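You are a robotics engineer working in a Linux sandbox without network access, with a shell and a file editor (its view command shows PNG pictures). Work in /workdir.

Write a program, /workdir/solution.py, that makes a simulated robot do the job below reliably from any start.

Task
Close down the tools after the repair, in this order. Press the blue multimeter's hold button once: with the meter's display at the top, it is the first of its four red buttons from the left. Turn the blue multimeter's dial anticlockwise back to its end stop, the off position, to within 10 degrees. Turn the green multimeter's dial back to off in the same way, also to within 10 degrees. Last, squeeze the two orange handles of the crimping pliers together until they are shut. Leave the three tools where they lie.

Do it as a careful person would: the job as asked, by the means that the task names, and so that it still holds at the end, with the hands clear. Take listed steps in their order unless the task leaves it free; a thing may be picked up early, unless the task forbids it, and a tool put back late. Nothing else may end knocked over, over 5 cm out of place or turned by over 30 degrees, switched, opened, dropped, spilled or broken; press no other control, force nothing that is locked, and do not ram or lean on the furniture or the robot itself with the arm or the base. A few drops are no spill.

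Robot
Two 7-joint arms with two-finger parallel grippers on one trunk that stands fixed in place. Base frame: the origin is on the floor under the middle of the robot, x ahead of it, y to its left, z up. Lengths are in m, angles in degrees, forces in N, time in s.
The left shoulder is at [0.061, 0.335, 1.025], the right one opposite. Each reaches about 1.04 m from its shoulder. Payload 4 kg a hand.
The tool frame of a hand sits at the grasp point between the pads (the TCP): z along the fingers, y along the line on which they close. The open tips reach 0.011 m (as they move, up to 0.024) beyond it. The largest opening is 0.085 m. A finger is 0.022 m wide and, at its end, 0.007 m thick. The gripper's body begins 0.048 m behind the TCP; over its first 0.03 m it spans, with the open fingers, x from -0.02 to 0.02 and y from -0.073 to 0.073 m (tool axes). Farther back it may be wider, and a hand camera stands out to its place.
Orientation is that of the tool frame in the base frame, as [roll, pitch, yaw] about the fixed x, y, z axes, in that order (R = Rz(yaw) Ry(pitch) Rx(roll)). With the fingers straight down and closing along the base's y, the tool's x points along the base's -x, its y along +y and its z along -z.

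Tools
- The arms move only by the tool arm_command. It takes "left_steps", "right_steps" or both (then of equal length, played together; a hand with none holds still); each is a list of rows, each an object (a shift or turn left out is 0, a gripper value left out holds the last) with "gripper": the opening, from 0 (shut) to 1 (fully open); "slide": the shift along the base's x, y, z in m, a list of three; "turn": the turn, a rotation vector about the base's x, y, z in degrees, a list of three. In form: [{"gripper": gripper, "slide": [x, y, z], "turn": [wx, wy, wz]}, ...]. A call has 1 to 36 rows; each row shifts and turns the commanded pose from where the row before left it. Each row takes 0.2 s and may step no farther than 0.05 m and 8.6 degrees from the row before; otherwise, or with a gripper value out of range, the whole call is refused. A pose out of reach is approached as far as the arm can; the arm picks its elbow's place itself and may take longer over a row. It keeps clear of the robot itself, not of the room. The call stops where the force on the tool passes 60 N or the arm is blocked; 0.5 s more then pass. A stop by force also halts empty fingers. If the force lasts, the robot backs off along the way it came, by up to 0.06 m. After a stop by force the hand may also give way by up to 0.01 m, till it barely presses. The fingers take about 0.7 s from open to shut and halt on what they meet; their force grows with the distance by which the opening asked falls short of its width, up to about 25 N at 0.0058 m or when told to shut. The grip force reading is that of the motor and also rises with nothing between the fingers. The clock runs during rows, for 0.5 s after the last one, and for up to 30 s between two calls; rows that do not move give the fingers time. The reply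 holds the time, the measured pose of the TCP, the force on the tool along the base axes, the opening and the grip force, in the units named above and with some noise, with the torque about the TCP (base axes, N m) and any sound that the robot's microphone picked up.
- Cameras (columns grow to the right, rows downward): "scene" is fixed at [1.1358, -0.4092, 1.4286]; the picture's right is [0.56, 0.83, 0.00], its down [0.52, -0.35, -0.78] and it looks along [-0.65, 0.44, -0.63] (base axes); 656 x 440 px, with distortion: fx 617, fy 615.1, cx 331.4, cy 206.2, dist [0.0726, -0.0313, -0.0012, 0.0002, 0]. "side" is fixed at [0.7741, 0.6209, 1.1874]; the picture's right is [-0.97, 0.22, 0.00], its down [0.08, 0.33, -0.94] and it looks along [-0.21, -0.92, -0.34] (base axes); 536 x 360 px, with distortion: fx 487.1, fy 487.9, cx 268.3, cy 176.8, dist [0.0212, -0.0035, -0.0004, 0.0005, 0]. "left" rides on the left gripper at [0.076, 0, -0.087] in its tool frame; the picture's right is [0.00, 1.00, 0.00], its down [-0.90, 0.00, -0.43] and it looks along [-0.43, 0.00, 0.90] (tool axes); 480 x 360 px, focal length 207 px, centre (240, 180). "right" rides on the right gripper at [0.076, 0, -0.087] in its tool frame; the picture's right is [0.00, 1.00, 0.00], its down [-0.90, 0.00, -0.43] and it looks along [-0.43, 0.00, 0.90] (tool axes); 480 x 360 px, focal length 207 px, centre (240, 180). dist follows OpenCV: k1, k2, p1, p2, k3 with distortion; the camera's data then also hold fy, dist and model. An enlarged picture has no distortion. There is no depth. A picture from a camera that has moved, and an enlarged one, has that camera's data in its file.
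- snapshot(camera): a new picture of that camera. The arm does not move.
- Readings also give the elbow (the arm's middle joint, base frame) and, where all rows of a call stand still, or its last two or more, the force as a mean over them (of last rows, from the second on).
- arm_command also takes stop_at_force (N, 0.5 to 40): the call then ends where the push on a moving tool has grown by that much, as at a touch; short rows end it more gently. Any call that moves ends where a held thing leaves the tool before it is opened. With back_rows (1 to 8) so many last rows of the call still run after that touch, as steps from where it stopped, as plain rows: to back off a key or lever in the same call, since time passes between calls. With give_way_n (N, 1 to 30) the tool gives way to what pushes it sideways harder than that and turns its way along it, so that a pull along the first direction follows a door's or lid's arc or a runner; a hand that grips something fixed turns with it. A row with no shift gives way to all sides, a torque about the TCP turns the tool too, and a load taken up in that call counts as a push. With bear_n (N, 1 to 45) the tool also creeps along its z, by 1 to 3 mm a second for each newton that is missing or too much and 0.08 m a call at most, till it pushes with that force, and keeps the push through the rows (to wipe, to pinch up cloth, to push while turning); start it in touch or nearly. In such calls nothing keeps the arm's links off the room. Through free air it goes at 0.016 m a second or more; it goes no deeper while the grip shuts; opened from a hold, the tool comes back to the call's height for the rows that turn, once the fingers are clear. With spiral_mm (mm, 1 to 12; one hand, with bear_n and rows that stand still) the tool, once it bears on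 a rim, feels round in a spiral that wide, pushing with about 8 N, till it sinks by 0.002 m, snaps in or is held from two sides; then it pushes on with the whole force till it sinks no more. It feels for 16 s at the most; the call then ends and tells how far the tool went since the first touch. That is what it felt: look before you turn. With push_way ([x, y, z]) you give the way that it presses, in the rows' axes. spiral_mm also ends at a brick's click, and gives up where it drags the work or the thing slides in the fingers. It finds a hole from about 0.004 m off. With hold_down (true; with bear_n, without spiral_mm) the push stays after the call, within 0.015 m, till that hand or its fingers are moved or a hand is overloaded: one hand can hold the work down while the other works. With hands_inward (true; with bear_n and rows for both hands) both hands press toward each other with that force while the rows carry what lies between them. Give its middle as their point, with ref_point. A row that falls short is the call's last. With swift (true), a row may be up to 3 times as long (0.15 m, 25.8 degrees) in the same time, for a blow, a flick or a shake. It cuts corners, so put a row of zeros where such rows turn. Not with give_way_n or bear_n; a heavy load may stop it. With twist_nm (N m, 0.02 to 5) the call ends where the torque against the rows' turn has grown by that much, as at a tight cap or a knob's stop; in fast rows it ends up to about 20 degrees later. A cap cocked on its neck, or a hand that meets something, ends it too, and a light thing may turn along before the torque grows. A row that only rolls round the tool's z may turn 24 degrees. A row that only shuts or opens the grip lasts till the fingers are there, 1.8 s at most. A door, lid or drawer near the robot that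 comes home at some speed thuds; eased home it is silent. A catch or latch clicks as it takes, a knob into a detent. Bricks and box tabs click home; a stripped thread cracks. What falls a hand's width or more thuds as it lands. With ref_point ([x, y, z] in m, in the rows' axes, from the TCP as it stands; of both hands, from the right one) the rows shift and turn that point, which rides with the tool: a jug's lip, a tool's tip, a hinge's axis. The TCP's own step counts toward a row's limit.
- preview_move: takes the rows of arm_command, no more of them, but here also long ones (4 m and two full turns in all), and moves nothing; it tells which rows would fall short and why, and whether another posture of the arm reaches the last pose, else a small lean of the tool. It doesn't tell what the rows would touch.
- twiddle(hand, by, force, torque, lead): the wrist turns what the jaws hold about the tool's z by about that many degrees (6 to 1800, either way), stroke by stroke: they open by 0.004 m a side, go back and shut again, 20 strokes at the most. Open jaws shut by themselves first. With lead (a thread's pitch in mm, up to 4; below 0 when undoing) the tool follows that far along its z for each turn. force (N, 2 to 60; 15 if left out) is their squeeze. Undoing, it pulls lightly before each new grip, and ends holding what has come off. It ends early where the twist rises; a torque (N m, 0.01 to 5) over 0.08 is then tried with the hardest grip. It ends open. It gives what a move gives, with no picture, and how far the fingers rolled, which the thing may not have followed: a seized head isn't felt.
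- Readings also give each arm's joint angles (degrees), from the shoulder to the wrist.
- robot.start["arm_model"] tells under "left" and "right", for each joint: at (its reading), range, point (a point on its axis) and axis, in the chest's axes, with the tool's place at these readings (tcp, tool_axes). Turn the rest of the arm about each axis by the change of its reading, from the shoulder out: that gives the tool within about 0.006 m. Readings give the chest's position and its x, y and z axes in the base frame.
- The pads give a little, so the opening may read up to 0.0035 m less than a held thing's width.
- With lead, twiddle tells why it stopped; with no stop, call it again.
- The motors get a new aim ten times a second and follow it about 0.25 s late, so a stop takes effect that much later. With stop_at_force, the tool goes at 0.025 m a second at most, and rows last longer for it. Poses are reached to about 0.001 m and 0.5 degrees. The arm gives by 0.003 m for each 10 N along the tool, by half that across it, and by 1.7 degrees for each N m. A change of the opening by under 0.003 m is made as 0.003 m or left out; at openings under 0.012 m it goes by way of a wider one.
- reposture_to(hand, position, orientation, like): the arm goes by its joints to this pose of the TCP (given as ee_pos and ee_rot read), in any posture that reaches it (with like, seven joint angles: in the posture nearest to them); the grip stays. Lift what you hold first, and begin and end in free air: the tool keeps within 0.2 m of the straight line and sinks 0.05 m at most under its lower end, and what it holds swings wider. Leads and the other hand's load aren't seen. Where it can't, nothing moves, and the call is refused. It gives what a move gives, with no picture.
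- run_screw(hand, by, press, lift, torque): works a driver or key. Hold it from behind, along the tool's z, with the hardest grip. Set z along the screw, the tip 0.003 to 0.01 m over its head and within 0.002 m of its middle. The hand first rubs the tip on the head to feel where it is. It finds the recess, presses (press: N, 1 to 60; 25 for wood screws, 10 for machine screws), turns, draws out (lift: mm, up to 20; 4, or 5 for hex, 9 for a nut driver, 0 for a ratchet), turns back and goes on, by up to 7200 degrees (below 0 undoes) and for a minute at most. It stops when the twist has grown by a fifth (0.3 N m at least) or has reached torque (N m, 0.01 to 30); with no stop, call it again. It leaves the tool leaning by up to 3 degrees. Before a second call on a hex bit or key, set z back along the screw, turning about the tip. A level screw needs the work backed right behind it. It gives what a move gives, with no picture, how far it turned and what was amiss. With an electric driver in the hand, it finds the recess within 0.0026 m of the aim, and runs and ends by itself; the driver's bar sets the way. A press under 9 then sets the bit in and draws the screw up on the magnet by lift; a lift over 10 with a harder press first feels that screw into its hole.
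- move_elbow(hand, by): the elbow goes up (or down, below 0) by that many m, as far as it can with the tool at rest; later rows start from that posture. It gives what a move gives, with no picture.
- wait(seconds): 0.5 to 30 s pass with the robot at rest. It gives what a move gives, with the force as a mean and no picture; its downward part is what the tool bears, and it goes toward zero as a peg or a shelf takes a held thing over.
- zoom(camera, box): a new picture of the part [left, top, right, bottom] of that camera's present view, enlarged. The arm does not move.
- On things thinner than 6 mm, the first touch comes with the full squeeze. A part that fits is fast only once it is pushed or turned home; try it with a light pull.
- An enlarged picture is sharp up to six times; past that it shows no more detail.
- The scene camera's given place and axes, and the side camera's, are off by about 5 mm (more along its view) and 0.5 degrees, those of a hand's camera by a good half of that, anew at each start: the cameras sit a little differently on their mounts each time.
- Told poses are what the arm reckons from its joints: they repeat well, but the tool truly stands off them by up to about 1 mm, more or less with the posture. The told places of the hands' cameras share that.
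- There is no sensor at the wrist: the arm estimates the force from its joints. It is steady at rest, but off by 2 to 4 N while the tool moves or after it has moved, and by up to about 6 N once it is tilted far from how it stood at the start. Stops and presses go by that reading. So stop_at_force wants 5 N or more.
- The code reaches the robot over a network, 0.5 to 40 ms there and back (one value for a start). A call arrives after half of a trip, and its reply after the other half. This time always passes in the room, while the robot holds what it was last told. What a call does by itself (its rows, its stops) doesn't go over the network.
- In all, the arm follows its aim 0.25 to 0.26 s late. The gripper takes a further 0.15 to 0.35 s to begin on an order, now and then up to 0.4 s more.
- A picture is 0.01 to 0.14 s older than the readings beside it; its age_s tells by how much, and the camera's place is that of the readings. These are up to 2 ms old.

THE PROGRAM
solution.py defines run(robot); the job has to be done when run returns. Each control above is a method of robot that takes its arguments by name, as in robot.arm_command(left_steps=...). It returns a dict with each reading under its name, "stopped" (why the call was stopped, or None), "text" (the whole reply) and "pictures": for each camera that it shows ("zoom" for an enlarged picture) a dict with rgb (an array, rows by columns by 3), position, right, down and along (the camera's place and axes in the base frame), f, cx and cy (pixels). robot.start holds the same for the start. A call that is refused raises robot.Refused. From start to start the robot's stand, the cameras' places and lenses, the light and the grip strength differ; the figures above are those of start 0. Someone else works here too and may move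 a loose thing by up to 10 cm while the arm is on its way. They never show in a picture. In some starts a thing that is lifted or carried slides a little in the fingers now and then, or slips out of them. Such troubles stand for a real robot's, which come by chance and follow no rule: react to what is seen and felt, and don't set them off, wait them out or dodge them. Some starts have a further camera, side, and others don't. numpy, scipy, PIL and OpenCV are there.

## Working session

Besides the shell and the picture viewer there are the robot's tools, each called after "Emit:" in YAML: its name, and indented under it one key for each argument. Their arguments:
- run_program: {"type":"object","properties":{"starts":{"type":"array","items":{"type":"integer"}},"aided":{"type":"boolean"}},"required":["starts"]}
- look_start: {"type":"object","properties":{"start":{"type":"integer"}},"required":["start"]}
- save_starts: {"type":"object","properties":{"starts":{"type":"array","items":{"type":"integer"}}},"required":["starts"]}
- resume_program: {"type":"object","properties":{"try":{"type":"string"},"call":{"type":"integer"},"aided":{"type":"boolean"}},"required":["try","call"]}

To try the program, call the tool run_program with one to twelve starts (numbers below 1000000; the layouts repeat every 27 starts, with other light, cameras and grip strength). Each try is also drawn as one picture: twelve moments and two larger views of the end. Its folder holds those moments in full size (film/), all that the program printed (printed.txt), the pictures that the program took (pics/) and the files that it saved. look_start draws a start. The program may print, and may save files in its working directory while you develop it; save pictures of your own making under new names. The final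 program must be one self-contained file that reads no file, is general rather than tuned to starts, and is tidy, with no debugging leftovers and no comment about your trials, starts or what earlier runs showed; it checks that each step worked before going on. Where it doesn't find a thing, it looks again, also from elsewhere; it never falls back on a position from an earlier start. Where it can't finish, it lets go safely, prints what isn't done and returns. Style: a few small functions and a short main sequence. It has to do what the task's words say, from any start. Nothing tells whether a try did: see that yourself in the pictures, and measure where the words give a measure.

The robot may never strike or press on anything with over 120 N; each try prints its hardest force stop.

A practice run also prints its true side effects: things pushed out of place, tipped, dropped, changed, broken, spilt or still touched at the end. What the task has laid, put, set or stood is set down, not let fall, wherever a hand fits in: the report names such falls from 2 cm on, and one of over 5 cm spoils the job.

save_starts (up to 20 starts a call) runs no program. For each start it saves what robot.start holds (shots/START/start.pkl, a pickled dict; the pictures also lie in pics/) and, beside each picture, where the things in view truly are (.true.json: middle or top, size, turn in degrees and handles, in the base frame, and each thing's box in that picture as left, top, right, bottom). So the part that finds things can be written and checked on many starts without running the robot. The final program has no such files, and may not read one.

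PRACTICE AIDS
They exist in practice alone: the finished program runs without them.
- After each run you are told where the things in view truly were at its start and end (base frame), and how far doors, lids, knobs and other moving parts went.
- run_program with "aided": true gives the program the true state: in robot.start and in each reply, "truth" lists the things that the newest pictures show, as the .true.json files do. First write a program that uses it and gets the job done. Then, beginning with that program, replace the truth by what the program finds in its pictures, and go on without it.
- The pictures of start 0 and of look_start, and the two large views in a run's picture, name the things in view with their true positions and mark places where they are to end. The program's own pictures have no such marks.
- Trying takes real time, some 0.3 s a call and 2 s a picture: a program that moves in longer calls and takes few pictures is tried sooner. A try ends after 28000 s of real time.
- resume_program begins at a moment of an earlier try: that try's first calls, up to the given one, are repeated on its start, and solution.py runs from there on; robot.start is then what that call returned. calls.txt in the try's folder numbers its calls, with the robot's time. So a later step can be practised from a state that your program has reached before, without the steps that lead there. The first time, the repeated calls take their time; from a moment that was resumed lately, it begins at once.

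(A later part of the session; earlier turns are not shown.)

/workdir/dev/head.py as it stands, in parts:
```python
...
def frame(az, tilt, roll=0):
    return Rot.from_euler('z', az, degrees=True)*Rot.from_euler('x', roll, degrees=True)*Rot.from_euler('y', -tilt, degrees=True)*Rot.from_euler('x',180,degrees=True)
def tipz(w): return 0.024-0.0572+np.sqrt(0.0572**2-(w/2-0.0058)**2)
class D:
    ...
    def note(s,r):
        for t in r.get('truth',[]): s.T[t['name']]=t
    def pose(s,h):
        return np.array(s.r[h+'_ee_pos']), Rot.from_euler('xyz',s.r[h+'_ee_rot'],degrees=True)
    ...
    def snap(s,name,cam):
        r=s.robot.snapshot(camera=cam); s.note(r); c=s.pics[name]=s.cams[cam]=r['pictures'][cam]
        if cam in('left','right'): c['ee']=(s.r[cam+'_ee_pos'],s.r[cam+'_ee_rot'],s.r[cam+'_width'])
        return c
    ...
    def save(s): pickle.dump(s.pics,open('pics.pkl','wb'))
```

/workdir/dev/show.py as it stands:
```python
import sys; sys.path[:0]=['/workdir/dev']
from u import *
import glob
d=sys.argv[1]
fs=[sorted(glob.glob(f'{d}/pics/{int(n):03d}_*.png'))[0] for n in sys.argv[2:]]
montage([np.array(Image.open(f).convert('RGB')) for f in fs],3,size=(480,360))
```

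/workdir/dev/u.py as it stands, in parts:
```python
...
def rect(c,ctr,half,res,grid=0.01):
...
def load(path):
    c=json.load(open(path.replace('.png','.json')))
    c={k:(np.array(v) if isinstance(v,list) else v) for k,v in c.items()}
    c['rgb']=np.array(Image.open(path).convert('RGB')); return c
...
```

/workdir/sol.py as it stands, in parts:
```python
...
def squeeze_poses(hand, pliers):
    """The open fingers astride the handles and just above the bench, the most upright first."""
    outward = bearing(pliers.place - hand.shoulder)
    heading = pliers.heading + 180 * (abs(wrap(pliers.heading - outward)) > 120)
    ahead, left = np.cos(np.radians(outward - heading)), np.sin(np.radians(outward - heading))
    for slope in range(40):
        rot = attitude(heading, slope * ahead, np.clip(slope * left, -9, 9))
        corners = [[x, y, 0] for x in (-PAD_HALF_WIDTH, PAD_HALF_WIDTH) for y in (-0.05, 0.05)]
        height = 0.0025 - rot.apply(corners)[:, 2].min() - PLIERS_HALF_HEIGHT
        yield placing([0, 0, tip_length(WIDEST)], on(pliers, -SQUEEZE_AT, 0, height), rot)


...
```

```bash
cd /workdir && sed -i 's/on(pliers, -SQUEEZE_AT, 0, height)/on(pliers, SQUEEZE_AT, 0, height)/' sol.py; for s in 5 3 4 6 7 8 9 10 11; do echo $s; grep -B1 push_button runs/016_start$s/log.txt | cut -c1-200; done; cat dev/press_head.py dev/presslog.py; sed -n 20,48p runs/016_start5/calls.txt | cut -c1-200
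```

```text
5
    right lower/move/travel 7 t=30.3 Pose([0.8426, 0.0042, 0.8746], [17.0, -26.6, -4.9]) F [-1.3, 1.1, -0.6] w 0.0 q46 [34.4, 32.8, 50.6, -33.4]    [90.0, 135.0, 24.0]
    right press_hold/push_button/travel 11 t=33.1 Pose([0.8428, 0.0042, 0.864], [17.1, -26.7, -5.0]) F [-3.3, 0.2, 5.7] w 0.0 q46 [35.6, 32.9, 49.0, -33.8] click   [90.0, 135.0, 24.0]
    right press_hold/push_button/travel 5 t=34.6 Pose([0.8421, 0.0047, 0.9002], [17.0, -26.6, -4.9]) F [-1.1, 0.9, -1.4] w 0.0 q46 [32.2, 31.7, 53.7, -32.4]    [90.0, 135.0, 24.0]
--
    right lower/move/travel 7 t=44.5 Pose([0.8421, 0.0046, 0.8752], [17.2, -26.9, -4.6]) F [-0.7, 2.0, -0.5] w 0.0 q46 [35.4, 32.7, 49.9, -33.2]    [90.0, 135.0, 24.0]
    right press_hold/push_button/travel 11 t=47.2 Pose([0.8426, 0.0045, 0.8639], [17.2, -27.0, -4.6]) F [-2.6, 1.0, 3.9] w 0.0 q46 [36.3, 32.8, 48.3, -33.6] click   [90.0, 135.0, 24.0]
    right press_hold/push_button/travel 5 t=48.8 Pose([0.8424, 0.0047, 0.9016], [17.2, -26.9, -4.6]) F [-1.7, 1.5, -1.1] w 0.0 q46 [32.7, 31.5, 53.2, -32.0]    [90.0, 135.0, 24.0]
3
    right lower/move/travel 7 t=31.0 Pose([0.8419, -0.0448, 0.8768], [16.7, -26.8, -7.6]) F [-0.8, -1.0, 2.2] w 0.0 q46 [43.2, 31.9, 46.2, -35.6]    [90.0, 135.0, 24.0]
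    right press_hold/push_button/travel 11 t=33.7 Pose([0.8422, -0.0447, 0.8657], [16.8, -26.9, -7.7]) F [-1.8, -1.2, 4.1] w 0.0 q46 [44.0, 32.0, 44.7, -35.9] click   [90.0, 135.0, 24.0]
    right press_hold/push_button/travel 5 t=35.2 Pose([0.8415, -0.0447, 0.9028], [16.7, -26.8, -7.6]) F [-1.1, -1.2, 2.4] w 0.0 q46 [41.1, 30.7, 49.3, -34.5]    [90.0, 135.0, 24.0]
4
    right lower/move/travel 6 t=30.1 Pose([0.8412, 0.0565, 0.8754], [17.0, -27.0, -1.4]) F [0.2, 0.7, 1.4] w 0.0 q46 [22.9, 28.4, 55.6, -28.4]    [90.0, 135.0, 24.0]
    right press_hold/push_button/travel 11 t=32.8 Pose([0.8415, 0.0557, 0.8649], [17.2, -27.2, -1.5]) F [-0.5, 1.4, 7.5] w 0.0 q46 [24.8, 28.4, 53.5, -28.8] click   [90.0, 135.0, 24.0]
    right press_hold/push_button/travel 5 t=34.3 Pose([0.8415, 0.0556, 0.9012], [17.0, -27.0, -1.4]) F [-0.5, -0.6, 2.6] w 0.0 q46 [19.1, 27.4, 59.6, -27.2]    [90.0, 135.0, 24.0]
6
    right lower/move/travel 6 t=30.5 Pose([0.8417, -0.0442, 0.8771], [17.0, -27.0, -7.5]) F [-0.5, 0.5, 0.2] w 0.0 q46 [43.7, 30.5, 45.4, -35.0]    [90.0, 135.0, 24.0]
    right press_hold/push_button/travel 11 t=33.2 Pose([0.8417, -0.0439, 0.8658], [17.1, -27.2, -7.6]) F [-1.3, 0.4, 2.9] w 0.0 q46 [44.8, 30.7, 43.7, -35.4] click   [90.0, 135.0, 24.0]
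    right press_hold/push_button/travel 5 t=34.7 Pose([0.8418, -0.0447, 0.9036], [17.0, -27.1, -7.5]) F [-0.9, 1.2, 0.9] w 0.0 q46 [41.8, 29.4, 48.4, -33.9]    [90.0, 135.0, 24.0]
7
    right lower/move/travel 6 t=30.0 Pose([0.8419, 0.0549, 0.8763], [16.9, -26.6, -1.6]) F [0.3, 0.7, 1.7] w 0.0 q46 [21.6, 8.7, 55.9, -23.7]    [90.0, 135.0, 24.0]
    right press_hold/push_button/travel 11 t=32.7 Pose([0.8418, 0.055, 0.8654], [17.1, -26.9, -1.7]) F [-2.5, 0.3, 6.1] w 0.0 q46 [24.0, 8.7, 53.4, -23.9] click   [90.0, 135.0, 24.0]
    right press_hold/push_button/travel 5 t=34.2 Pose([0.8412, 0.0549, 0.9024], [17.0, -26.7, -1.6]) F [-2.0, 0.1, -1.0] w 0.0 q46 [18.6, 8.3, 59.5, -23.5]    [90.0, 135.0, 24.0]
8
    right lower/move/travel 6 t=30.2 Pose([0.8397, 0.0045, 0.8751], [16.9, -26.8, -4.8]) F [1.2, -1.4, 1.3] w 0.0 q46 [36.1, 34.3, 49.9, -34.5]    [90.0, 135.0, 24.0]
    right press_hold/push_button/travel 10 t=32.7 Pose([0.8403, 0.0061, 0.8651], [17.0, -27.0, -4.8]) F [-1.7, -1.9, 4.6] w 0.0 q46 [36.7, 34.4, 48.5, -34.8] click   [90.0, 135.0, 24.0]
    right press_hold/push_button/travel 5 t=34.3 Pose([0.8403, 0.0066, 0.9029], [17.0, -26.9, -4.8]) F [-0.3, -2.3, 0.3] w 0.0 q46 [33.0, 33.1, 53.5, -33.2]    [90.0, 135.0, 24.0]
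9
    right lower/move/travel 7 t=30.6 Pose([0.842, -0.045, 0.8764], [17.2, -27.1, -7.8]) F [-0.5, 0.7, 0.0] w 0.0 q46 [44.1, 32.2, 45.2, -35.9]    [90.0, 135.0, 24.0]
    right press_hold/push_button/travel 11 t=33.4 Pose([0.8422, -0.0438, 0.866], [17.2, -27.2, -7.8]) F [-1.5, -2.4, 3.0] w 0.0 q46 [44.6, 32.4, 44.0, -36.3] click   [90.0, 135.0, 24.0]
    right press_hold/push_button/travel 5 t=34.9 Pose([0.8417, -0.0431, 0.9023], [17.1, -26.9, -7.7]) F [-0.6, 1.1, -1.0] w 0.0 q46 [41.4, 31.0, 48.8, -34.6]    [90.0, 135.0, 24.0]
10
    right lower/move/travel 7 t=31.1 Pose([0.8422, 0.0552, 0.876], [16.6, -27.4, -1.2]) F [-0.8, 0.2, 0.4] w 0.0 q46 [23.6, 6.6, 54.1, -23.2]    [90.0, 135.0, 24.0]
    right press_hold/push_button/travel 11 t=33.9 Pose([0.8413, 0.056, 0.8653], [16.6, -27.5, -1.2]) F [-2.1, -2.6, 4.9] w 0.0 q46 [25.3, 6.7, 52.2, -23.4] click   [90.0, 135.0, 24.0]
    right press_hold/push_button/travel 5 t=35.4 Pose([0.8408, 0.0565, 0.9014], [16.6, -27.3, -1.2]) F [-0.9, -1.4, -0.4] w 0.0 q46 [20.3, 6.3, 58.0, -23.1]    [90.0, 135.0, 24.0]
11
    right lower/move/travel 7 t=30.0 Pose([0.8421, 0.0051, 0.8769], [16.7, -27.0, -4.2]) F [-0.8, 0.1, -1.0] w 0.0 q46 [35.0, 22.9, 49.2, -29.8]    [90.0, 135.0, 24.0]
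    right press_hold/push_button/travel 11 t=32.7 Pose([0.8424, 0.0055, 0.8657], [16.7, -27.0, -4.3]) F [-1.9, 0.8, 3.1] w 0.0 q46 [36.0, 23.0, 47.6, -30.0] click   [90.0, 135.0, 24.0]
    right press_hold/push_button/travel 5 t=34.2 Pose([0.842, 0.0051, 0.9029], [16.7, -26.9, -4.2]) F [0.1, -1.1, 0.0] w 0.0 q46 [32.4, 22.1, 52.6, -29.0]    [90.0, 135.0, 24.0]
import numpy as np, pickle
from scipy.spatial.transform import Rotation as Rot

def frame(az, tilt, roll=0):
    return Rot.from_euler('z', az, degrees=True)*Rot.from_euler('x', roll, degrees=True)*Rot.from_euler('y', -tilt, degrees=True)*Rot.from_euler('x',180,degrees=True)
def tipz(w): return 0.024-0.0572+np.sqrt(0.0572**2-(w/2-0.0058)**2)
class D:
    def __init__(s,robot):
        s.robot=robot; s.r=robot.start; s.pics={}; s.T={}; s.note(s.r); s.cams={}
    def note(s,r):
        for t in r.get('truth',[]): s.T[t['name']]=t
    def pose(s,h):
        return np.array(s.r[h+'_ee_pos']), Rot.from_euler('xyz',s.r[h+'_ee_rot'],degrees=True)
    def cmd(s,h,rows,tag='',**kw):
        s.r=s.robot.arm_command(**{h+'_steps':rows},**kw); s.note(s.r)
        o='left' if h=='right' else 'right'
        print(tag,' | '.join(l.replace(h+'_','') for l in s.r['text'].split('\n') if not l.startswith((o,'chest',h+'_elbow',h+' joints allow'))),'STOP',s.r['stopped'])
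        return s.r
    def go(s,h,p,R,g=None,step=0.04,**kw):
        p0,R0=s.pose(h)
        d=np.array(p)-p0; w=(R*R0.inv()).as_rotvec(degrees=True)
        n=int(max(1,np.ceil(np.linalg.norm(d)/step),np.ceil(np.linalg.norm(w)/8)))
        row={'slide':(d/n).tolist(),'turn':(w/n).tolist()}
        if g is not None: row['gripper']=g
        return s.cmd(h,[row]*n,f'go {h} {np.round(p,4)}',**kw)
    def snap(s,name,cam):
        r=s.robot.snapshot(camera=cam); s.note(r); c=s.pics[name]=s.cams[cam]=r['pictures'][cam]
        if cam in('left','right'): c['ee']=(s.r[cam+'_ee_pos'],s.r[cam+'_ee_rot'],s.r[cam+'_width'])
        return c
    def zoomat(s,name,cam,p,k):
        if cam not in s.cams: s.snap(cam,cam)
        c=s.cams[cam]
        H,W=c['rgb'].shape[:2]
        d=np.array(p)-c['position']; z=d@c['along']
        u,v=c['cx']+c['f']*(d@c['right'])/z,c['cy']+c['f']*(d@c['down'])/z
        w,h=W/k/2,H/k/2
        u=np.clip(u,w,W-w); v=np.clip(v,h,H-h)
        r=s.robot.zoom(camera=cam,box=[int(u-w),int(v-h),int(u+w),int(v+h)]); s.note(r)
        s.pics[name]=r['pictures']['zoom']
    def save(s): pickle.dump(s.pics,open('pics.pkl','wb'))
import numpy as np, cv2, pickle, json
from PIL import Image
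def proj(c,P):
    d=np.asarray(P,float)-c['position']; z=d@np.asarray(c['along'])
    x=(d@np.asarray(c['right']))/z; y=(d@np.asarray(c['down']))/z
    if 'dist' in c:
        k1,k2,p1,p2,k3=c['dist']; r=x*x+y*y; s=1+k1*r+k2*r*r+k3*r**3
        x,y=x*s+2*p1*x*y+p2*(r+2*x*x),y*s+p1*(r+2*y*y)+2*p2*x*y
    return np.stack([c['cx']+c['f']*x,c['cy']+c.get('fy',c['f'])*y],-1)
def rect(c,ctr,half,res,grid=0.01):
    n=int(2*half/res); a=(np.arange(n)-n/2+.5)*res
    X=ctr[0]-a[:,None]+0*a; Y=ctr[1]-a[None,:]+0*a[:,None]
    uv=proj(c,np.stack([X,Y,0*X+ctr[2]],-1)).astype(np.float32)-0.5
    im=cv2.remap(c['rgb'],uv[...,0],uv[...,1],cv2.INTER_CUBIC)
    if grid:
        o=im.copy()
        for k in range(-int(half/grid),int(half/grid)+1):
            p=int(n/2+k*grid/res); col=(255,255,0) if k==0 else (0,255,255)
            cv2.line(o,(p,0),(p,n),col); cv2.line(o,(0,p),(n,p),col)
        im=cv2.addWeighted(o,.4,im,.6,0)
    return im

def run(robot):
    d=D(robot)
    try: main(d)
    finally: d.pics={'log':d.pics['log']}; d.save()
def main(d):
    h='right'
    def cmd(rows,**kw):
        d.r=d.robot.arm_command(right_steps=rows,**kw); d.note(d.r); return d.r.get('heard')
    def go(p,R,g=None,step=0.04,**kw):
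        aim=d.pose(h)
        dd=np.array(p)-aim[0]; w=(R*aim[1].inv()).as_rotvec(degrees=True)
        n=int(max(1,np.ceil(np.linalg.norm(dd)/step),np.ceil(np.linalg.norm(w)/8)))
        row={'slide':(dd/n).tolist(),'turn':(w/n).tolist()}
        if g is not None: row['gripper']=g
        return cmd([row]*n+[{}],**kw)
    def crop():
        b=d.T[B]['centre']
        return rect(d.snap('x',h),[b[0]+0.027,b[1]-0.025,0.838],0.05,0.0005,0)
    go(d.pose(h)[0]+[0.05,0,0],frame(90,0))
    go([0.5,-0.3,1.05],frame(0,25.5))
    B='blue multimeter hold button'; N='blue multimeter dial'
    rng=np.random.default_rng(int(d.robot.start['left_ee_pos'][2]*1e4))
    log=d.pics['log']=[]
    for i in range(COUNT):
        name=list(V)[(i//4)%len(V)]; v=dict(roll=0,st=1.5,deep=7,hold=True,up=10,g=0,az=(10,25),tilt=(31,35),dy=1.5,pt=(-0.011,0)); v.update(V[name])
        az,tilt,dx,dy,deep=rng.uniform(*v['az']),rng.uniform(*v['tilt']),rng.uniform(-1.5,1.5),rng.uniform(-1.5,1.5)+v['dy'],v['deep']+rng.uniform(-.7,.7)
        b=d.T[B]['centre']
        R=frame(az,tilt,v['roll']); p=np.array([b[0]+dx/1000,b[1]+dy/1000,0.8412])-R.apply([*v['pt'],tipz(0)])
        go(p+[0,0,0.02],R,v['g'])
        go(p+[0,0,0.008],R,step=0.01)
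        dz=(p[2]-deep/1000-d.pose(h)[0][2]); n=int(np.ceil(-dz*1000/v['st']))
        down=[{'slide':[0,0,dz/n]}]*n; up=[{'slide':[0,0,v['up']/1000]}]*int(np.ceil(30/v['up']))
        l=dict(name=name,az=az,tilt=tilt,dx=dx,dy=dy,deep=deep,b0=b)
        if v['hold']:
            l['h1']=cmd(down); l['now']=d.T[B]['now']; l['F']=d.r['right_contact_force'][2]; l['z']=1000*(d.pose(h)[0][2]-p[2]); l['mid']=crop()
            l['h2']=cmd(up)
        else: l['h1']=cmd(down+up)
        l['b2']=d.T[B]['centre']; l['end']=crop(); log.append(l)
import sys,collections
from u import *
R=pickle.load(open('/workdir/runs/011_start3/pics.pkl','rb'))
def hp(im):
    g=im.astype(np.float32).mean(2); return cv2.GaussianBlur(g,(0,0),1)-cv2.GaussianBlur(g,(0,0),6)
T=[hp(rect(R[k],[0.87,-0.07,0.838],0.05,0.0005,0))[70:106,40:160] for k in('p0','p1')]
def isH(im):
    g=hp(im)
    sc=[max(cv2.matchTemplate(cv2.resize(g,None,fx=k,fy=k),t,cv2.TM_CCOEFF_NORMED).max() for k in(.94,.97,1,1.03,1.06)) for t in T]
    if abs(sc[0]-sc[1])<0.15: print('unsure',sc)
    return sc[0]>sc[1]
C=collections.defaultdict(collections.Counter)
for run in sys.argv[1:]:
    P=pickle.load(open(run+'/pics.pkl','rb')); prev=False; bad=[]
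    for i,l in enumerate(P['log']):
        c=C[l['name']]; c['n']+=1
        H=isH(l['end']); mv=np.abs(np.subtract(l['b2'],l['b0'])).max()
        if 'mid' in l:
            M=isH(l['mid'])
            if M==prev: c['BAD_down']+=1
            if M!=H: c['BAD_up']+=1
            if l['now']<0.0014: c['partial']+=1
        if H==prev: c['BAD']+=1; bad.append((l['name'],l['h1'],l.get('h2')))
        if mv>0.0015: c['kick']+=1
        if l['h1']!='click': c['h1 '+str(l['h1'])]+=1
        if l.get('h2'): c['h2']+=1
        prev=H
    print(run,len(P['log']),'bad',len(bad),'z',np.median([l['z'] for l in P['log'] if 'z' in l]+[0]).round(1))
for k,c in C.items(): print(k,dict(c))
20 28.4 s snapshot
21 30.3 s arm_command
22 33.1 s arm_command
23 34.6 s arm_command
24 36.5 s arm_command
25 38.6 s arm_command
26 38.6 s snapshot
27 38.6 s zoom
28 40.6 s arm_command
29 42.5 s arm_command
30 42.5 s snapshot
31 44.5 s arm_command
32 47.2 s arm_command
33 48.8 s arm_command
34 50.5 s arm_command
35 52.6 s arm_command
36 52.6 s snapshot
37 52.7 s zoom
38 54.8 s arm_command
39 56.4 s arm_command
40 57.3 s arm_command
41 57.3 s snapshot
42 59.7 s arm_command
43 61.2 s arm_command
44 66.1 s arm_command
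45 67.7 s arm_command
46 69.0 s arm_command
47 71.1 s arm_command
48 73.3 s arm_command
```

```bash
cd /workdir && ls runs/016_start5/pics | grep png | head -20 | tr '\n' ' '; python3 dev/show.py runs/016_start5 $(ls runs/016_start5/pics | grep png | sed -n 11,16p | cut -c1-3); ls runs/016_start5/film
```

```text
000_left.png 000_right.png 000_scene.png 000_side.png 005_right.png 006_zoom.png 011_left.png 012_zoom.png 015_right.png 019_right.png 020_zoom.png 024_right.png 031_right.png 032_zoom.png 036_right.png 044_right.png 045_zoom.png 049_right.png 060_right.png 061_zoom.png 00_0s.png
01_23s.png
02_35s.png
03_53s.png
04_66s.png
05_85s.png
06_97s.png
07_116s.png
08_133s.png
09_159s.png
10_178s.png
11_204s.png
```

View /workdir/m.png

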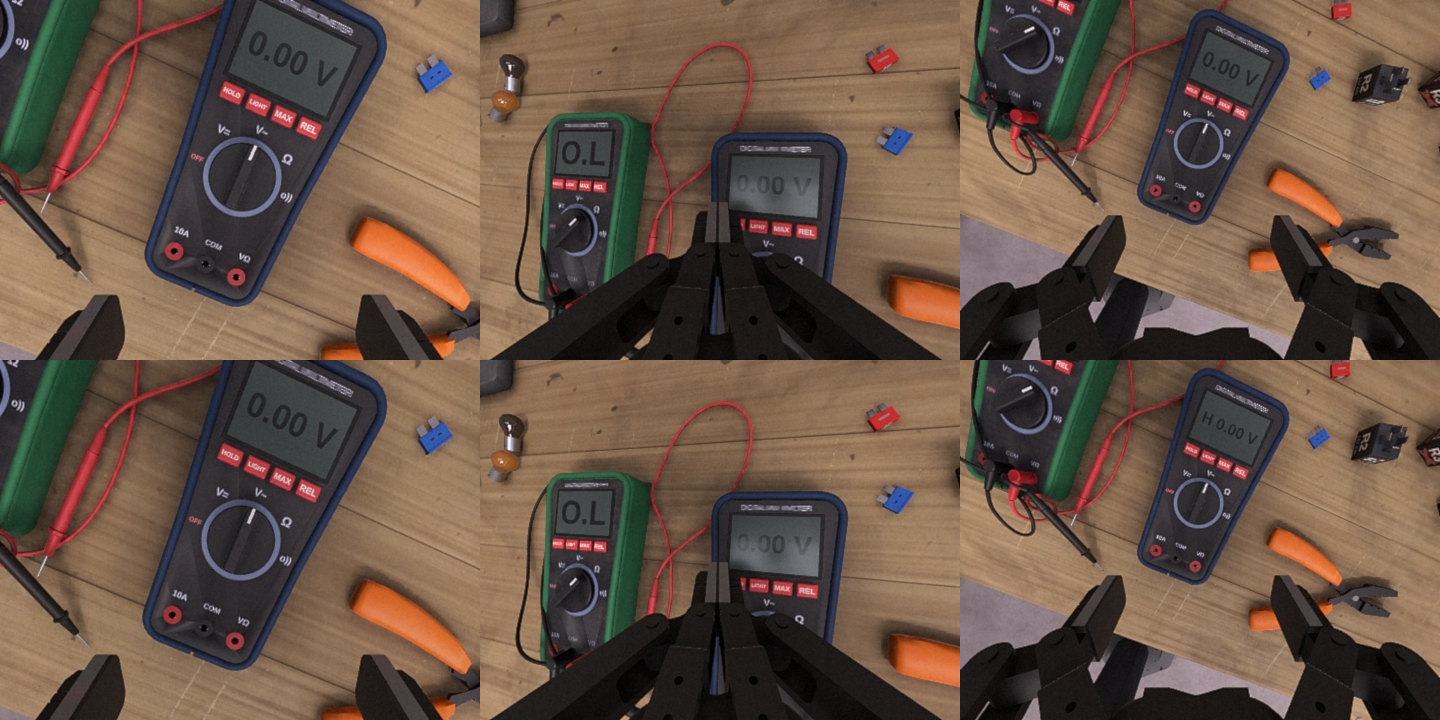

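```bash
cd /workdir && cat > solution.py <<'E'
def run(robot):
    r=robot.start
    print(r.get('heard'),[(t['name'],t.get('now')) for t in r.get('truth',[]) if 'blue' in t['name']])
    r=robot.snapshot(camera='right')
    print([t for t in r.get('truth',[]) if 'blue multimeter hold' in t['name']])
    r=robot.arm_command(right_steps=[{'slide':[0,0,0.01]}]*4+[{}])
    print(r.get('heard'))
    robot.snapshot(camera='right')
E
```

```text
(no output)
```

Emit:
resume_program:
  try: "016_start5"
  call: 22
  aided: true

```text
start 5: the program ran to its end; ended at 35 s after 3 calls; force stops 0; side effects: none; picture: runs/017_start5/film.png
truly, at the start (base frame, m): blue multimeter hold button middle [0.843, 0.005, 0.84], slid to -0.0 (shut 0.0, open 0.002); blue multimeter dial middle [0.8, -0.02, 0.843], turned to 90.0 degrees (shut 0.0, open 180.0); green multimeter dial middle [0.82, 0.16, 0.843], turned to 135.0 degrees (shut 0.0, open 180.0); crimping pliers handle middle [0.726, -0.188, 0.808], turned to 24.0 degrees (shut 0.0, open 28.0); black bench probe middle [0.715, 0.089, 0.83], turned -138.0 degrees; black lead plug middle [0.751, 0.16, 0.842], turned -90.0 degrees; red lead plug middle [0.751, 0.138, 0.842], turned -90.0 degrees; black bench lead middle [0.806, 0.205, 0.831]; red bench probe middle [0.775, 0.101, 0.806], turned 175.0 degrees; green multimeter middle [0.837, 0.16, 0.819], turned -90.0 degrees; green multimeter hold button middle [0.863, 0.185, 0.84], slid to -0.0 (shut 0.0, open 0.002); green multimeter light button middle [0.863, 0.168, 0.84], slid to -0.0 (shut 0.0, open 0.002); green multimeter max button middle [0.863, 0.151, 0.84], slid to -0.0 (shut 0.0, open 0.002); green multimeter rel button middle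 [0.863, 0.135, 0.84], slid to -0.0 (shut 0.0, open 0.002); blue multimeter middle [0.817, -0.02, 0.819], turned -90.0 degrees; blue multimeter light button middle [0.843, -0.012, 0.84], slid to -0.0 (shut 0.0, open 0.002)
truly, at the end (base frame, m): blue multimeter hold button middle [0.843, 0.005, 0.84], slid to -0.0 (shut 0.0, open 0.002); blue multimeter dial middle [0.8, -0.02, 0.843], turned to 90.0 degrees (shut 0.0, open 180.0); green multimeter dial middle [0.82, 0.16, 0.843], turned to 135.0 degrees (shut 0.0, open 180.0); crimping pliers handle middle [0.726, -0.188, 0.808], turned to 24.0 degrees (shut 0.0, open 28.0); blue multimeter light button middle [0.843, -0.012, 0.84], slid to -0.0 (shut 0.0, open 0.002); blue multimeter max button middle [0.843, -0.029, 0.84], slid to -0.0 (shut 0.0, open 0.002); blue multimeter rel button middle [0.843, -0.045, 0.84], slid to -0.0 (shut 0.0, open 0.002); blue multimeter middle [0.817, -0.02, 0.819], turned -90.0 degrees; red bench lead middle [0.862, 0.08, 0.81]; green multimeter rel button middle [0.863, 0.135, 0.84], slid to -0.0 (shut 0.0, open 0.002); red bench probe middle [0.775, 0.101, 0.806], turned 175.0 degrees; green multimeter max button middle [0.863, 0.151, 0.84], slid to -0.0 (shut 0.0, open 0.002); black bench probe middle [0.715, 0.089, 0.83], turned -138.0 degrees; red lead plug middle [0.751, 0.138, 0.842], turned -90.0 degrees; blown fuse middle [0.918, -0.113, 0.802], turned -30.0 degrees; green multimeter middle [0.837, 0.16, 0.819], turned -90.0 degrees
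truly, parts that move: blue multimeter hold button slides from 0 (shut) to 2 (open) mm: -0 at the start, -0 to 1.5 on the way, -0 at the end; blue multimeter dial turns from 0 (shut) to 180 (open) degrees: 90 at the start, 90 to 90 on the way, 90 at the end; green multimeter dial turns from 0 (shut) to 180 (open) degrees: 135 at the start, 135 to 135 on the way, 135 at the end; crimping pliers handle turns from 0 (shut) to 28 (open) degrees: 24 at the start, 24 to 24 on the way, 24 at the end; green multimeter hold button slides from 0 (shut) to 2 (open) mm: -0 at the start, -0 to -0 on the way, -0 at the end; green multimeter light button slides from 0 (shut) to 2 (open) mm: -0 at the start, -0 to -0 on the way, -0 at the end; green multimeter max button slides from 0 (shut) to 2 (open) mm: -0 at the start, -0 to -0 on the way, -0 at the end; green multimeter rel button slides from 0 (shut) to 2 (open) mm: -0 at the start, -0 to -0 on the way, -0 at the end
click [('blue multimeter hold button', 0.0015), ('blue multimeter dial', 90.0), ('blue multimeter light button', -0.0), ('blue multimeter max button', -0.0), ('blue multimeter rel button', -0.0), ('blue multimeter', None)]
[{'name': 'blue multimeter hold button', 'centre': [0.843, 0.005, 0.838], 'moves': 'slides', 'axis': [0.0, 0.0, -1.0], 'now': 0.0015, 'shut_open': [0.0, 0.002]}]
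None
```

```bash
cd /workdir && ls runs/017_start5/pics | grep png | tr '\n' ' '; python3 dev/show.py runs/017_start5 $(ls runs/017_start5/pics | grep png | tail -2 | cut -c1-3); cd dev; python3 presslog.py ../runs/013_start0 ../runs/013_start2; python3 presslog.py ../runs/014_*
```

```text
028_right.png 031_right.png ../runs/014_start2 336 bad 41 z -1.8
../runs/014_start3 336 bad 49 z -1.5
../runs/014_start5 336 bad 38 z -3.1
base {'n': 144, 'BAD_down': 1, 'BAD': 1}
fast {'n': 144, 'BAD_down': 21, 'BAD': 21, 'h1 click, click': 28, 'h2': 1}
fastnohold {'n': 144, 'h1 click, click': 15, 'BAD': 14, 'h1 click, click, click': 1}
corner {'n': 144}
cornerfast {'n': 144, 'h1 click, click': 2, 'partial': 1}
ajar {'n': 144, 'BAD_up': 24, 'BAD': 90, 'h1 click, click, click, click': 51, 'BAD_down': 82, 'h1 click, click, click': 72, 'h2': 26, 'kick': 5, 'h1 click, click': 2}
shallow {'n': 144, 'BAD_down': 2, 'BAD': 2, 'partial': 12, 'h1 None': 2}Traceback (most recent call last):
  File "/workdir/dev/presslog.py", line 14, in <module>
    P=pickle.load(open(run+'/pics.pkl','rb')); prev=False; bad=[]
                  ~~~~^^^^^^^^^^^^^^^^^^^^^^
FileNotFoundError: [Errno 2] No such file or directory: '../runs/013_start0/pics.pkl'
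```

View /workdir/m.png

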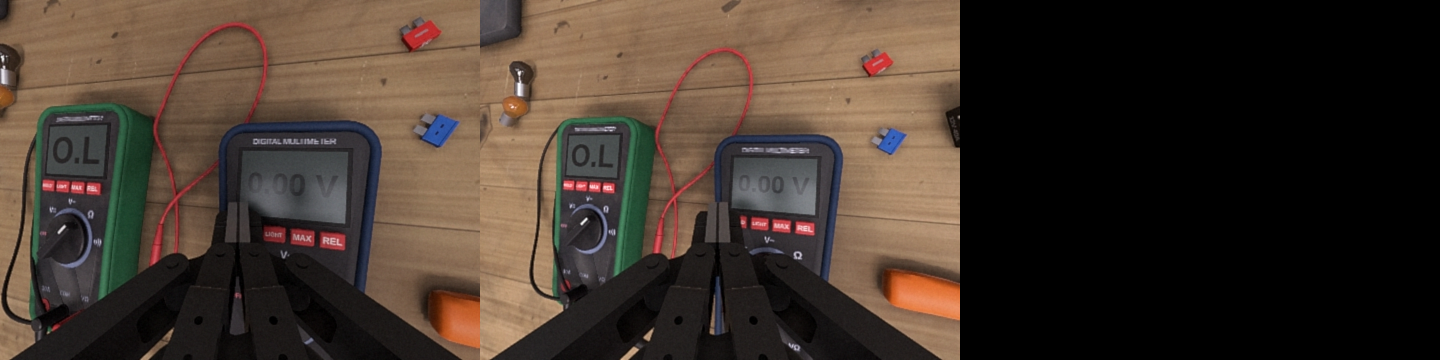

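```bash
cd /workdir && ls runs/014_start2 | head; tail -5 runs/014_start2/solution.py 2>/dev/null | cut -c1-600
cat > dev/press2.py <<'E'

def run(robot):
    d=D(robot); d.pics['log']=[]
    try: main(d)
    finally: d.pics={'log':d.pics['log']}; d.save()
def main(d):
    h='right'
    def cmd(rows,**kw):
        d.r=d.robot.arm_command(right_steps=rows,**kw); d.note(d.r); return d.r.get('heard')
    def go(p,R,g=None,step=0.04,**kw):
        aim=d.pose(h)
        dd=np.array(p)-aim[0]; w=(R*aim[1].inv()).as_rotvec(degrees=True)
        n=int(max(1,np.ceil(np.linalg.norm(dd)/step),np.ceil(np.linalg.norm(w)/8)))
        row={'slide':(dd/n).tolist(),'turn':(w/n).tolist()}
        if g is not None: row['gripper']=g
        return cmd([row]*n+[{}],**kw)
    def crop():
        b=d.T[B]['centre']
        return rect(d.snap('x',h),[b[0]+0.027,b[1]-0.025,0.838],0.05,0.0005,0)
    go(d.pose(h)[0]+[0.05,0,0],frame(90,0))
    go([0.5,-0.3,1.05],frame(0,25.5))
    B='blue multimeter hold button'
    rng=np.random.default_rng(int(d.robot.start['left_ee_pos'][2]*1e4)+SEED)
    log=d.pics['log']
    for i in range(COUNT):
        name=list(V)[(i//5)%len(V)]; v=dict(roll=15,st=1.5,deep=7,up=10,az=(-8,-1),tilt=28,dx=0,dy=0,pt=(-0.011,0.007),kw={},spread=1.5); v.update(V[name])
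        s=v['spread']
        az,dx,dy,deep=rng.uniform(*v['az']),rng.uniform(-s,s)+v['dx'],rng.uniform(-s,s)+v['dy'],v['deep']+rng.uniform(-1,1)
        b=d.T[B]['centre']
        R=frame(az,v['tilt'],v['roll']); p=np.array([b[0]+dx/1000,b[1]+dy/1000,0.8412])-R.apply([*v['pt'],tipz(0)])
        if i%5==0: go(p+[0,0,0.02],R,0)
        go(p+[0,0,0.007],R,step=0.01)
        dd=p-[0,0,deep/1000]-d.pose(h)[0]; n=int(np.ceil(-dd[2]*1000/v['st']))
        down=[{'slide':(dd/n).tolist()}]*n+[{}]; up=[{'slide':[0,0,v['up']/1000]}]*int(np.ceil(30/v['up']))
        l=dict(name=name,az=az,dx=dx,dy=dy,deep=deep,b0=b)
        l['h1']=cmd(down,**v['kw']); l['now']=d.T[B]['now']; l['F']=d.r['right_contact_force'][2]; l['z']=1000*(d.pose(h)[0][2]-p[2]); l['w']=d.r['right_width']
        l['at']=1000*(d.pose(h)[0]+d.pose(h)[1].apply([*v['pt'],tipz(0)])-[b[0],b[1],0.8412])
        l['h2']=cmd(up)
        l['b2']=d.T[B]['centre']; l['end']=crop(); log.append(l)
E
cat > dev/presslog2.py <<'E'
import sys,collections
sys.path.insert(0,'/workdir/dev')
from u import *
R=pickle.load(open('/workdir/runs/011_start3/pics.pkl','rb'))
def hp(im):
    g=im.astype(np.float32).mean(2); return cv2.GaussianBlur(g,(0,0),1)-cv2.GaussianBlur(g,(0,0),6)
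T=[hp(rect(R[k],[0.87,-0.07,0.838],0.05,0.0005,0))[70:106,40:160] for k in('p0','p1')]
def isH(im):
    g=hp(im)
    sc=[max(cv2.matchTemplate(cv2.resize(g,None,fx=k,fy=k),t,cv2.TM_CCOEFF_NORMED).max() for k in(.94,.97,1,1.03,1.06)) for t in T]
    return sc[0]>sc[1],abs(sc[0]-sc[1])<0.1
C=collections.defaultdict(collections.Counter); Z=collections.defaultdict(list)
for run in sys.argv[1:]:
    P=pickle.load(open(run+'/pics.pkl','rb')); prev=False; k=0
    for i,l in enumerate(P['log']):
        c=C[l['name']]; c['n']+=1; Z[l['name']].append((l['z'],l['F']))
        H,un=isH(l['end']); mv=np.abs(np.subtract(l['b2'],l['b0'])).max()
        if un: c['unsure']+=1
        if l['now']<0.0014: c['partial']+=1
        if H==prev:
            c['BAD']+=1; k+=1
            if k<8: print(run[-7:],i,l['name'],np.round(l['at'],1),'az %.0f deep %.1f'%(l['az'],l['deep']),l['F'],l['now'],l['h1'],l['h2'])
        if mv>0.0015: c['kick']+=1
        if l['h1']!='click': c['h1 '+str(l['h1'])]+=1
        if l.get('h2'): c['h2']+=1
        prev=H
for k,c in C.items(): print(k,dict(c),np.median(Z[k],0).round(1))
E
(cat dev/head.py dev/u.py dev/press2.py; cat <<'E'
COUNT=500; SEED=0
V={'final':dict(kw=dict(stop_at_force=25)),'nostop':{},'pointy':dict(roll=30,tilt=32,az=(-20,-10)),'pointystop':dict(roll=30,tilt=32,az=(-20,-10),kw=dict(stop_at_force=25)),'slow':dict(st=0.6)}
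E
) > solution.py
```

```text
calls.txt
film
film.png
pics.pkl
printed.txt
solution.py
        l['b2']=d.T[B]['centre']; l['end']=crop(); log.append(l)
COUNT=336
V={'base':{},'fast':dict(st=8),'fastnohold':dict(st=8,hold=False,deep=10),
'corner':dict(roll=15,pt=(-0.011,0.007),dy=0,az=(0,10)),'cornerfast':dict(roll=15,pt=(-0.011,0.007),dy=0,st=8,az=(0,10)),
'ajar':dict(g=0.04),'shallow':dict(deep=4.5)}
```

Emit:
run_program:
  starts: [5,3,8,6]
  aided: true

```text
start 5: the program ran to its end; ended at 2914 s after 2102 calls; force stops 0; side effects: none; picture: runs/018_start5/film.png
truly, at the start (base frame, m): blue multimeter hold button middle [0.843, 0.005, 0.84], slid to -0.0 (shut 0.0, open 0.002); blue multimeter dial middle [0.8, -0.02, 0.843], turned to 90.0 degrees (shut 0.0, open 180.0); green multimeter dial middle [0.82, 0.16, 0.843], turned to 135.0 degrees (shut 0.0, open 180.0); crimping pliers handle middle [0.726, -0.188, 0.808], turned to 24.0 degrees (shut 0.0, open 28.0); black bench probe middle [0.715, 0.089, 0.83], turned -138.0 degrees; black lead plug middle [0.751, 0.16, 0.842], turned -90.0 degrees; red lead plug middle [0.751, 0.138, 0.842], turned -90.0 degrees; black bench lead middle [0.806, 0.205, 0.831]; red bench probe middle [0.775, 0.101, 0.806], turned 175.0 degrees; green multimeter middle [0.837, 0.16, 0.819], turned -90.0 degrees; green multimeter hold button middle [0.863, 0.185, 0.84], slid to -0.0 (shut 0.0, open 0.002); green multimeter light button middle [0.863, 0.168, 0.84], slid to -0.0 (shut 0.0, open 0.002); green multimeter max button middle [0.863, 0.151, 0.84], slid to -0.0 (shut 0.0, open 0.002); green multimeter rel button middle [0.863, 0.135, 0.84], slid to -0.0 (shut 0.0, open 0.002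); blue multimeter middle [0.817, -0.02, 0.819], turned -90.0 degrees; blue multimeter light button middle [0.843, -0.012, 0.84], slid to -0.0 (shut 0.0, open 0.002)
truly, at the end (base frame, m): blue multimeter hold button middle [0.845, 0.006, 0.84], slid to -0.0 (shut 0.0, open 0.002); blue multimeter dial middle [0.802, -0.019, 0.843], turned to 90.0 degrees (shut 0.0, open 180.0); green multimeter dial middle [0.82, 0.16, 0.843], turned to 135.0 degrees (shut 0.0, open 180.0); crimping pliers handle middle [0.726, -0.188, 0.808], turned to 24.0 degrees (shut 0.0, open 28.0); blue multimeter light button middle [0.845, -0.011, 0.84], slid to -0.0 (shut 0.0, open 0.002); blue multimeter max button middle [0.845, -0.028, 0.84], slid to -0.0 (shut 0.0, open 0.002); blue multimeter rel button middle [0.845, -0.044, 0.84], slid to -0.0 (shut 0.0, open 0.002); blue multimeter middle [0.819, -0.019, 0.819], turned -90.0 degrees; red bench lead middle [0.863, 0.08, 0.81]; green multimeter rel button middle [0.863, 0.135, 0.84], slid to -0.0 (shut 0.0, open 0.002); red bench probe middle [0.775, 0.101, 0.806], turned 175.0 degrees; green multimeter max button middle [0.863, 0.151, 0.84], slid to -0.0 (shut 0.0, open 0.002); black bench probe middle [0.715, 0.089, 0.83], turned -138.0 degrees; red lead plug middle [0.751, 0.138, 0.842], turned -90.0 degrees; blown fuse middle [0.918, -0.113, 0.802], turned -30.0 degrees; green multimeter middle [0.837, 0.16, 0.819], turned -90.0 degrees
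truly, parts that move: blue multimeter hold button slides from 0 (shut) to 2 (open) mm: -0 at the start, -0 to 1.5 on the way, -0 at the end; blue multimeter dial turns from 0 (shut) to 180 (open) degrees: 90 at the start, 90 to 90 on the way, 90 at the end; green multimeter dial turns from 0 (shut) to 180 (open) degrees: 135 at the start, 135 to 135 on the way, 135 at the end; crimping pliers handle turns from 0 (shut) to 28 (open) degrees: 24 at the start, 24 to 24 on the way, 24 at the end; green multimeter hold button slides from 0 (shut) to 2 (open) mm: -0 at the start, -0 to -0 on the way, -0 at the end; green multimeter light button slides from 0 (shut) to 2 (open) mm: -0 at the start, -0 to -0 on the way, -0 at the end; green multimeter max button slides from 0 (shut) to 2 (open) mm: -0 at the start, -0 to -0 on the way, -0 at the end; green multimeter rel button slides from 0 (shut) to 2 (open) mm: -0 at the start, -0 to -0 on the way, -0 at the end

start 3: the program ran to its end; ended at 2911 s after 2102 calls; force stops 0; side effects: none; picture: runs/018_start3/film.png
truly, at the start (base frame, m): blue multimeter hold button middle [0.843, -0.045, 0.84], slid to -0.0 (shut 0.0, open 0.002); blue multimeter dial middle [0.8, -0.07, 0.843], turned to 90.0 degrees (shut 0.0, open 180.0); green multimeter dial middle [0.82, 0.11, 0.843], turned to 135.0 degrees (shut 0.0, open 180.0); crimping pliers handle middle [0.726, -0.238, 0.808], turned to 24.0 degrees (shut 0.0, open 28.0); black bench probe middle [0.715, 0.039, 0.83], turned -138.0 degrees; black lead plug middle [0.751, 0.11, 0.842], turned -90.0 degrees; red lead plug middle [0.751, 0.088, 0.842], turned -90.0 degrees; black bench lead middle [0.806, 0.155, 0.831]; red bench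 probe middle [0.775, 0.051, 0.806], turned 175.0 degrees
truly, at the end (base frame, m): blue multimeter hold button middle [0.848, -0.043, 0.84], slid to -0.0 (shut 0.0, open 0.002); blue multimeter dial middle [0.805, -0.068, 0.843], turned to 90.0 degrees (shut 0.0, open 180.0); green multimeter dial middle [0.82, 0.11, 0.843], turned to 135.0 degrees (shut 0.0, open 180.0); crimping pliers handle middle [0.726, -0.238, 0.808], turned to 24.0 degrees (shut 0.0, open 28.0); blue multimeter light button middle [0.848, -0.06, 0.84], slid to -0.0 (shut 0.0, open 0.002); blue multimeter max button middle [0.848, -0.077, 0.84], slid to -0.0 (shut 0.0, open 0.002); blue multimeter rel button middle [0.848, -0.093, 0.84], slid to -0.0 (shut 0.0, open 0.002); blue multimeter middle [0.822, -0.068, 0.819], turned -90.0 degrees; red bench lead middle [0.863, 0.031, 0.81]; green multimeter rel button middle [0.863, 0.085, 0.84], slid to -0.0 (shut 0.0, open 0.002); red bench probe middle [0.775, 0.051, 0.806], turned 176.0 degrees; green multimeter max button middle [0.863, 0.101, 0.84], slid to -0.0 (shut 0.0, open 0.002); black bench probe middle [0.715, 0.039, 0.83], turned -138.0 degrees; red lead plug middle [0.751, 0.088, 0.842], turned -90.0 degrees; blown fuse middle [0.918, -0.163, 0.802], turned -30.0 degrees; green multimeter middle [0.837, 0.11, 0.819], turned -90.0 degrees
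truly, parts that move: blue multimeter hold button slides from 0 (shut) to 2 (open) mm: -0 at the start, -0 to 1.5 on the way, -0 at the end; blue multimeter dial turns from 0 (shut) to 180 (open) degrees: 90 at the start, 90 to 90 on the way, 90 at the end; green multimeter dial turns from 0 (shut) to 180 (open) degrees: 135 at the start, 135 to 135 on the way, 135 at the end; crimping pliers handle turns from 0 (shut) to 28 (open) degrees: 24 at the start, 24 to 24 on the way, 24 at the end; blue multimeter light button slides from 0 (shut) to 2 (open) mm: -0 at the start, -0 to -0 on the way, -0 at the end; blue multimeter max button slides from 0 (shut) to 2 (open) mm: -0 at the start, -0 to -0 on the way, -0 at the end; blue multimeter rel button slides from 0 (shut) to 2 (open) mm: -0 at the start, -0 to -0 on the way, -0 at the end; green multimeter rel button slides from 0 (shut) to 2 (open) mm: -0 at the start, -0 to -0 on the way, -0 at the end

start 8: the program ran to its end; ended at 2912 s after 2102 calls; force stops 0; side effects: none; picture: runs/018_start8/film.png
truly, at the start (base frame, m): blue multimeter hold button middle [0.843, 0.005, 0.84], slid to -0.0 (shut 0.0, open 0.002); blue multimeter dial middle [0.8, -0.02, 0.843], turned to 90.0 degrees (shut 0.0, open 180.0); green multimeter dial middle [0.82, 0.16, 0.843], turned to 135.0 degrees (shut 0.0, open 180.0); crimping pliers handle middle [0.726, -0.188, 0.808], turned to 24.0 degrees (shut 0.0, open 28.0); black bench probe middle [0.715, 0.089, 0.83], turned -138.0 degrees; black lead plug middle [0.751, 0.16, 0.842], turned -90.0 degrees; red lead plug middle [0.751, 0.138, 0.842], turned -90.0 degrees; red bench probe middle [0.775, 0.101, 0.806], turned 175.0 degrees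; black bench lead middle [0.806, 0.205, 0.831]
truly, at the end (base frame, m): blue multimeter hold button middle [0.846, 0.007, 0.84], slid to -0.0 (shut 0.0, open 0.002); blue multimeter dial middle [0.803, -0.019, 0.843], turned to 90.0 degrees (shut 0.0, open 180.0); green multimeter dial middle [0.82, 0.16, 0.843], turned to 135.0 degrees (shut 0.0, open 180.0); crimping pliers handle middle [0.726, -0.188, 0.808], turned to 24.0 degrees (shut 0.0, open 28.0); blue multimeter light button middle [0.846, -0.01, 0.84], slid to -0.0 (shut 0.0, open 0.002); blue multimeter max button middle [0.846, -0.027, 0.84], slid to -0.0 (shut 0.0, open 0.002); blue multimeter rel button middle [0.846, -0.044, 0.84], slid to -0.0 (shut 0.0, open 0.002); blue multimeter middle [0.82, -0.019, 0.819], turned -90.0 degrees; red bench lead middle [0.863, 0.081, 0.81]; green multimeter rel button middle [0.863, 0.135, 0.84], slid to -0.0 (shut 0.0, open 0.002); red bench probe middle [0.775, 0.101, 0.806], turned 176.0 degrees; green multimeter max button middle [0.863, 0.151, 0.84], slid to -0.0 (shut 0.0, open 0.002); black bench probe middle [0.715, 0.089, 0.83], turned -138.0 degrees; red lead plug middle [0.751, 0.138, 0.842], turned -90.0 degrees; green multimeter middle [0.837, 0.16, 0.819], turned -90.0 degrees; blown fuse middle [0.918, -0.113, 0.802], turned -30.0 degrees
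truly, parts that move: blue multimeter hold button slides from 0 (shut) to 2 (open) mm: -0 at the start, -0 to 1.5 on the way, -0 at the end; blue multimeter dial turns from 0 (shut) to 180 (open) degrees: 90 at the start, 90 to 90 on the way, 90 at the end; green multimeter dial turns from 0 (shut) to 180 (open) degrees: 135 at the start, 135 to 135 on the way, 135 at the end; crimping pliers handle turns from 0 (shut) to 28 (open) degrees: 24 at the start, 24 to 24 on the way, 24 at the end; blue multimeter light button slides from 0 (shut) to 2 (open) mm: -0 at the start, -0 to -0 on the way, -0 at the end; blue multimeter max button slides from 0 (shut) to 2 (open) mm: -0 at the start, -0 to -0 on the way, -0 at the end; blue multimeter rel button slides from 0 (shut) to 2 (open) mm: -0 at the start, -0 to -0 on the way, -0 at the end; green multimeter rel button slides from 0 (shut) to 2 (open) mm: -0 at the start, -0 to -0 on the way, -0 at the end

start 6: the program ran to its end; ended at 2870 s after 2102 calls; force stops 0; side effects: none; picture: runs/018_start6/film.png
truly, at the start (base frame, m): blue multimeter hold button middle [0.843, -0.045, 0.84], slid to -0.0 (shut 0.0, open 0.002); blue multimeter dial middle [0.8, -0.07, 0.843], turned to 90.0 degrees (shut 0.0, open 180.0); green multimeter dial middle [0.82, 0.11, 0.843], turned to 135.0 degrees (shut 0.0, open 180.0); crimping pliers handle middle [0.726, -0.238, 0.808], turned to 24.0 degrees (shut 0.0, open 28.0); black lead plug middle [0.751, 0.11, 0.842], turned -90.0 degrees; black bench probe middle [0.715, 0.039, 0.83], turned -138.0 degrees; red lead plug middle [0.751, 0.088, 0.842], turned -90.0 degrees; black bench lead middle [0.806, 0.155, 0.831]; red bench probe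 middle [0.775, 0.051, 0.806], turned 175.0 degrees; green multimeter middle [0.837, 0.11, 0.819], turned -90.0 degrees; green multimeter hold button middle [0.863, 0.135, 0.84], slid to -0.0 (shut 0.0, open 0.002); green multimeter light button middle [0.863, 0.118, 0.84], slid to -0.0 (shut 0.0, open 0.002); green multimeter max button middle [0.863, 0.101, 0.84], slid to -0.0 (shut 0.0, open 0.002); green multimeter rel button middle [0.863, 0.085, 0.84], slid to -0.0 (shut 0.0, open 0.002); crimping pliers middle [0.783, -0.252, 0.808], turned -90.0 degrees; red bench lead middle [0.862, 0.03, 0.81]
truly, at the end (base frame, m): blue multimeter hold button middle [0.848, -0.043, 0.84], slid to -0.0 (shut 0.0, open 0.002); blue multimeter dial middle [0.804, -0.068, 0.843], turned to 90.0 degrees (shut 0.0, open 180.0); green multimeter dial middle [0.82, 0.11, 0.843], turned to 135.0 degrees (shut 0.0, open 180.0); crimping pliers handle middle [0.726, -0.238, 0.808], turned to 24.0 degrees (shut 0.0, open 28.0); blue multimeter light button middle [0.848, -0.06, 0.84], slid to -0.0 (shut 0.0, open 0.002); blue multimeter max button middle [0.848, -0.077, 0.84], slid to -0.0 (shut 0.0, open 0.002); blue multimeter rel button middle [0.848, -0.093, 0.84], slid to -0.0 (shut 0.0, open 0.002); blue multimeter middle [0.821, -0.068, 0.819], turned -90.0 degrees; red bench lead middle [0.863, 0.031, 0.81]; green multimeter rel button middle [0.863, 0.085, 0.84], slid to -0.0 (shut 0.0, open 0.002); red bench probe middle [0.775, 0.051, 0.806], turned 176.0 degrees; green multimeter max button middle [0.863, 0.101, 0.84], slid to -0.0 (shut 0.0, open 0.002); black bench probe middle [0.715, 0.039, 0.83], turned -138.0 degrees; red lead plug middle [0.751, 0.088, 0.842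], turned -90.0 degrees; blown fuse middle [0.918, -0.163, 0.802], turned -30.0 degrees; green multimeter middle [0.837, 0.11, 0.819], turned -90.0 degrees
truly, parts that move: blue multimeter hold button slides from 0 (shut) to 2 (open) mm: -0 at the start, -0 to 1.5 on the way, -0 at the end; blue multimeter dial turns from 0 (shut) to 180 (open) degrees: 90 at the start, 90 to 90 on the way, 90 at the end; green multimeter dial turns from 0 (shut) to 180 (open) degrees: 135 at the start, 135 to 135 on the way, 135 at the end; crimping pliers handle turns from 0 (shut) to 28 (open) degrees: 24 at the start, 24 to 24 on the way, 24 at the end; green multimeter hold button slides from 0 (shut) to 2 (open) mm: -0 at the start, -0 to -0 on the way, -0 at the end; green multimeter light button slides from 0 (shut) to 2 (open) mm: -0 at the start, -0 to -0 on the way, -0 at the end; green multimeter max button slides from 0 (shut) to 2 (open) mm: -0 at the start, -0 to -0 on the way, -0 at the end; green multimeter rel button slides from 0 (shut) to 2 (open) mm: -0 at the start, -0 to -0 on the way, -0 at the end
```

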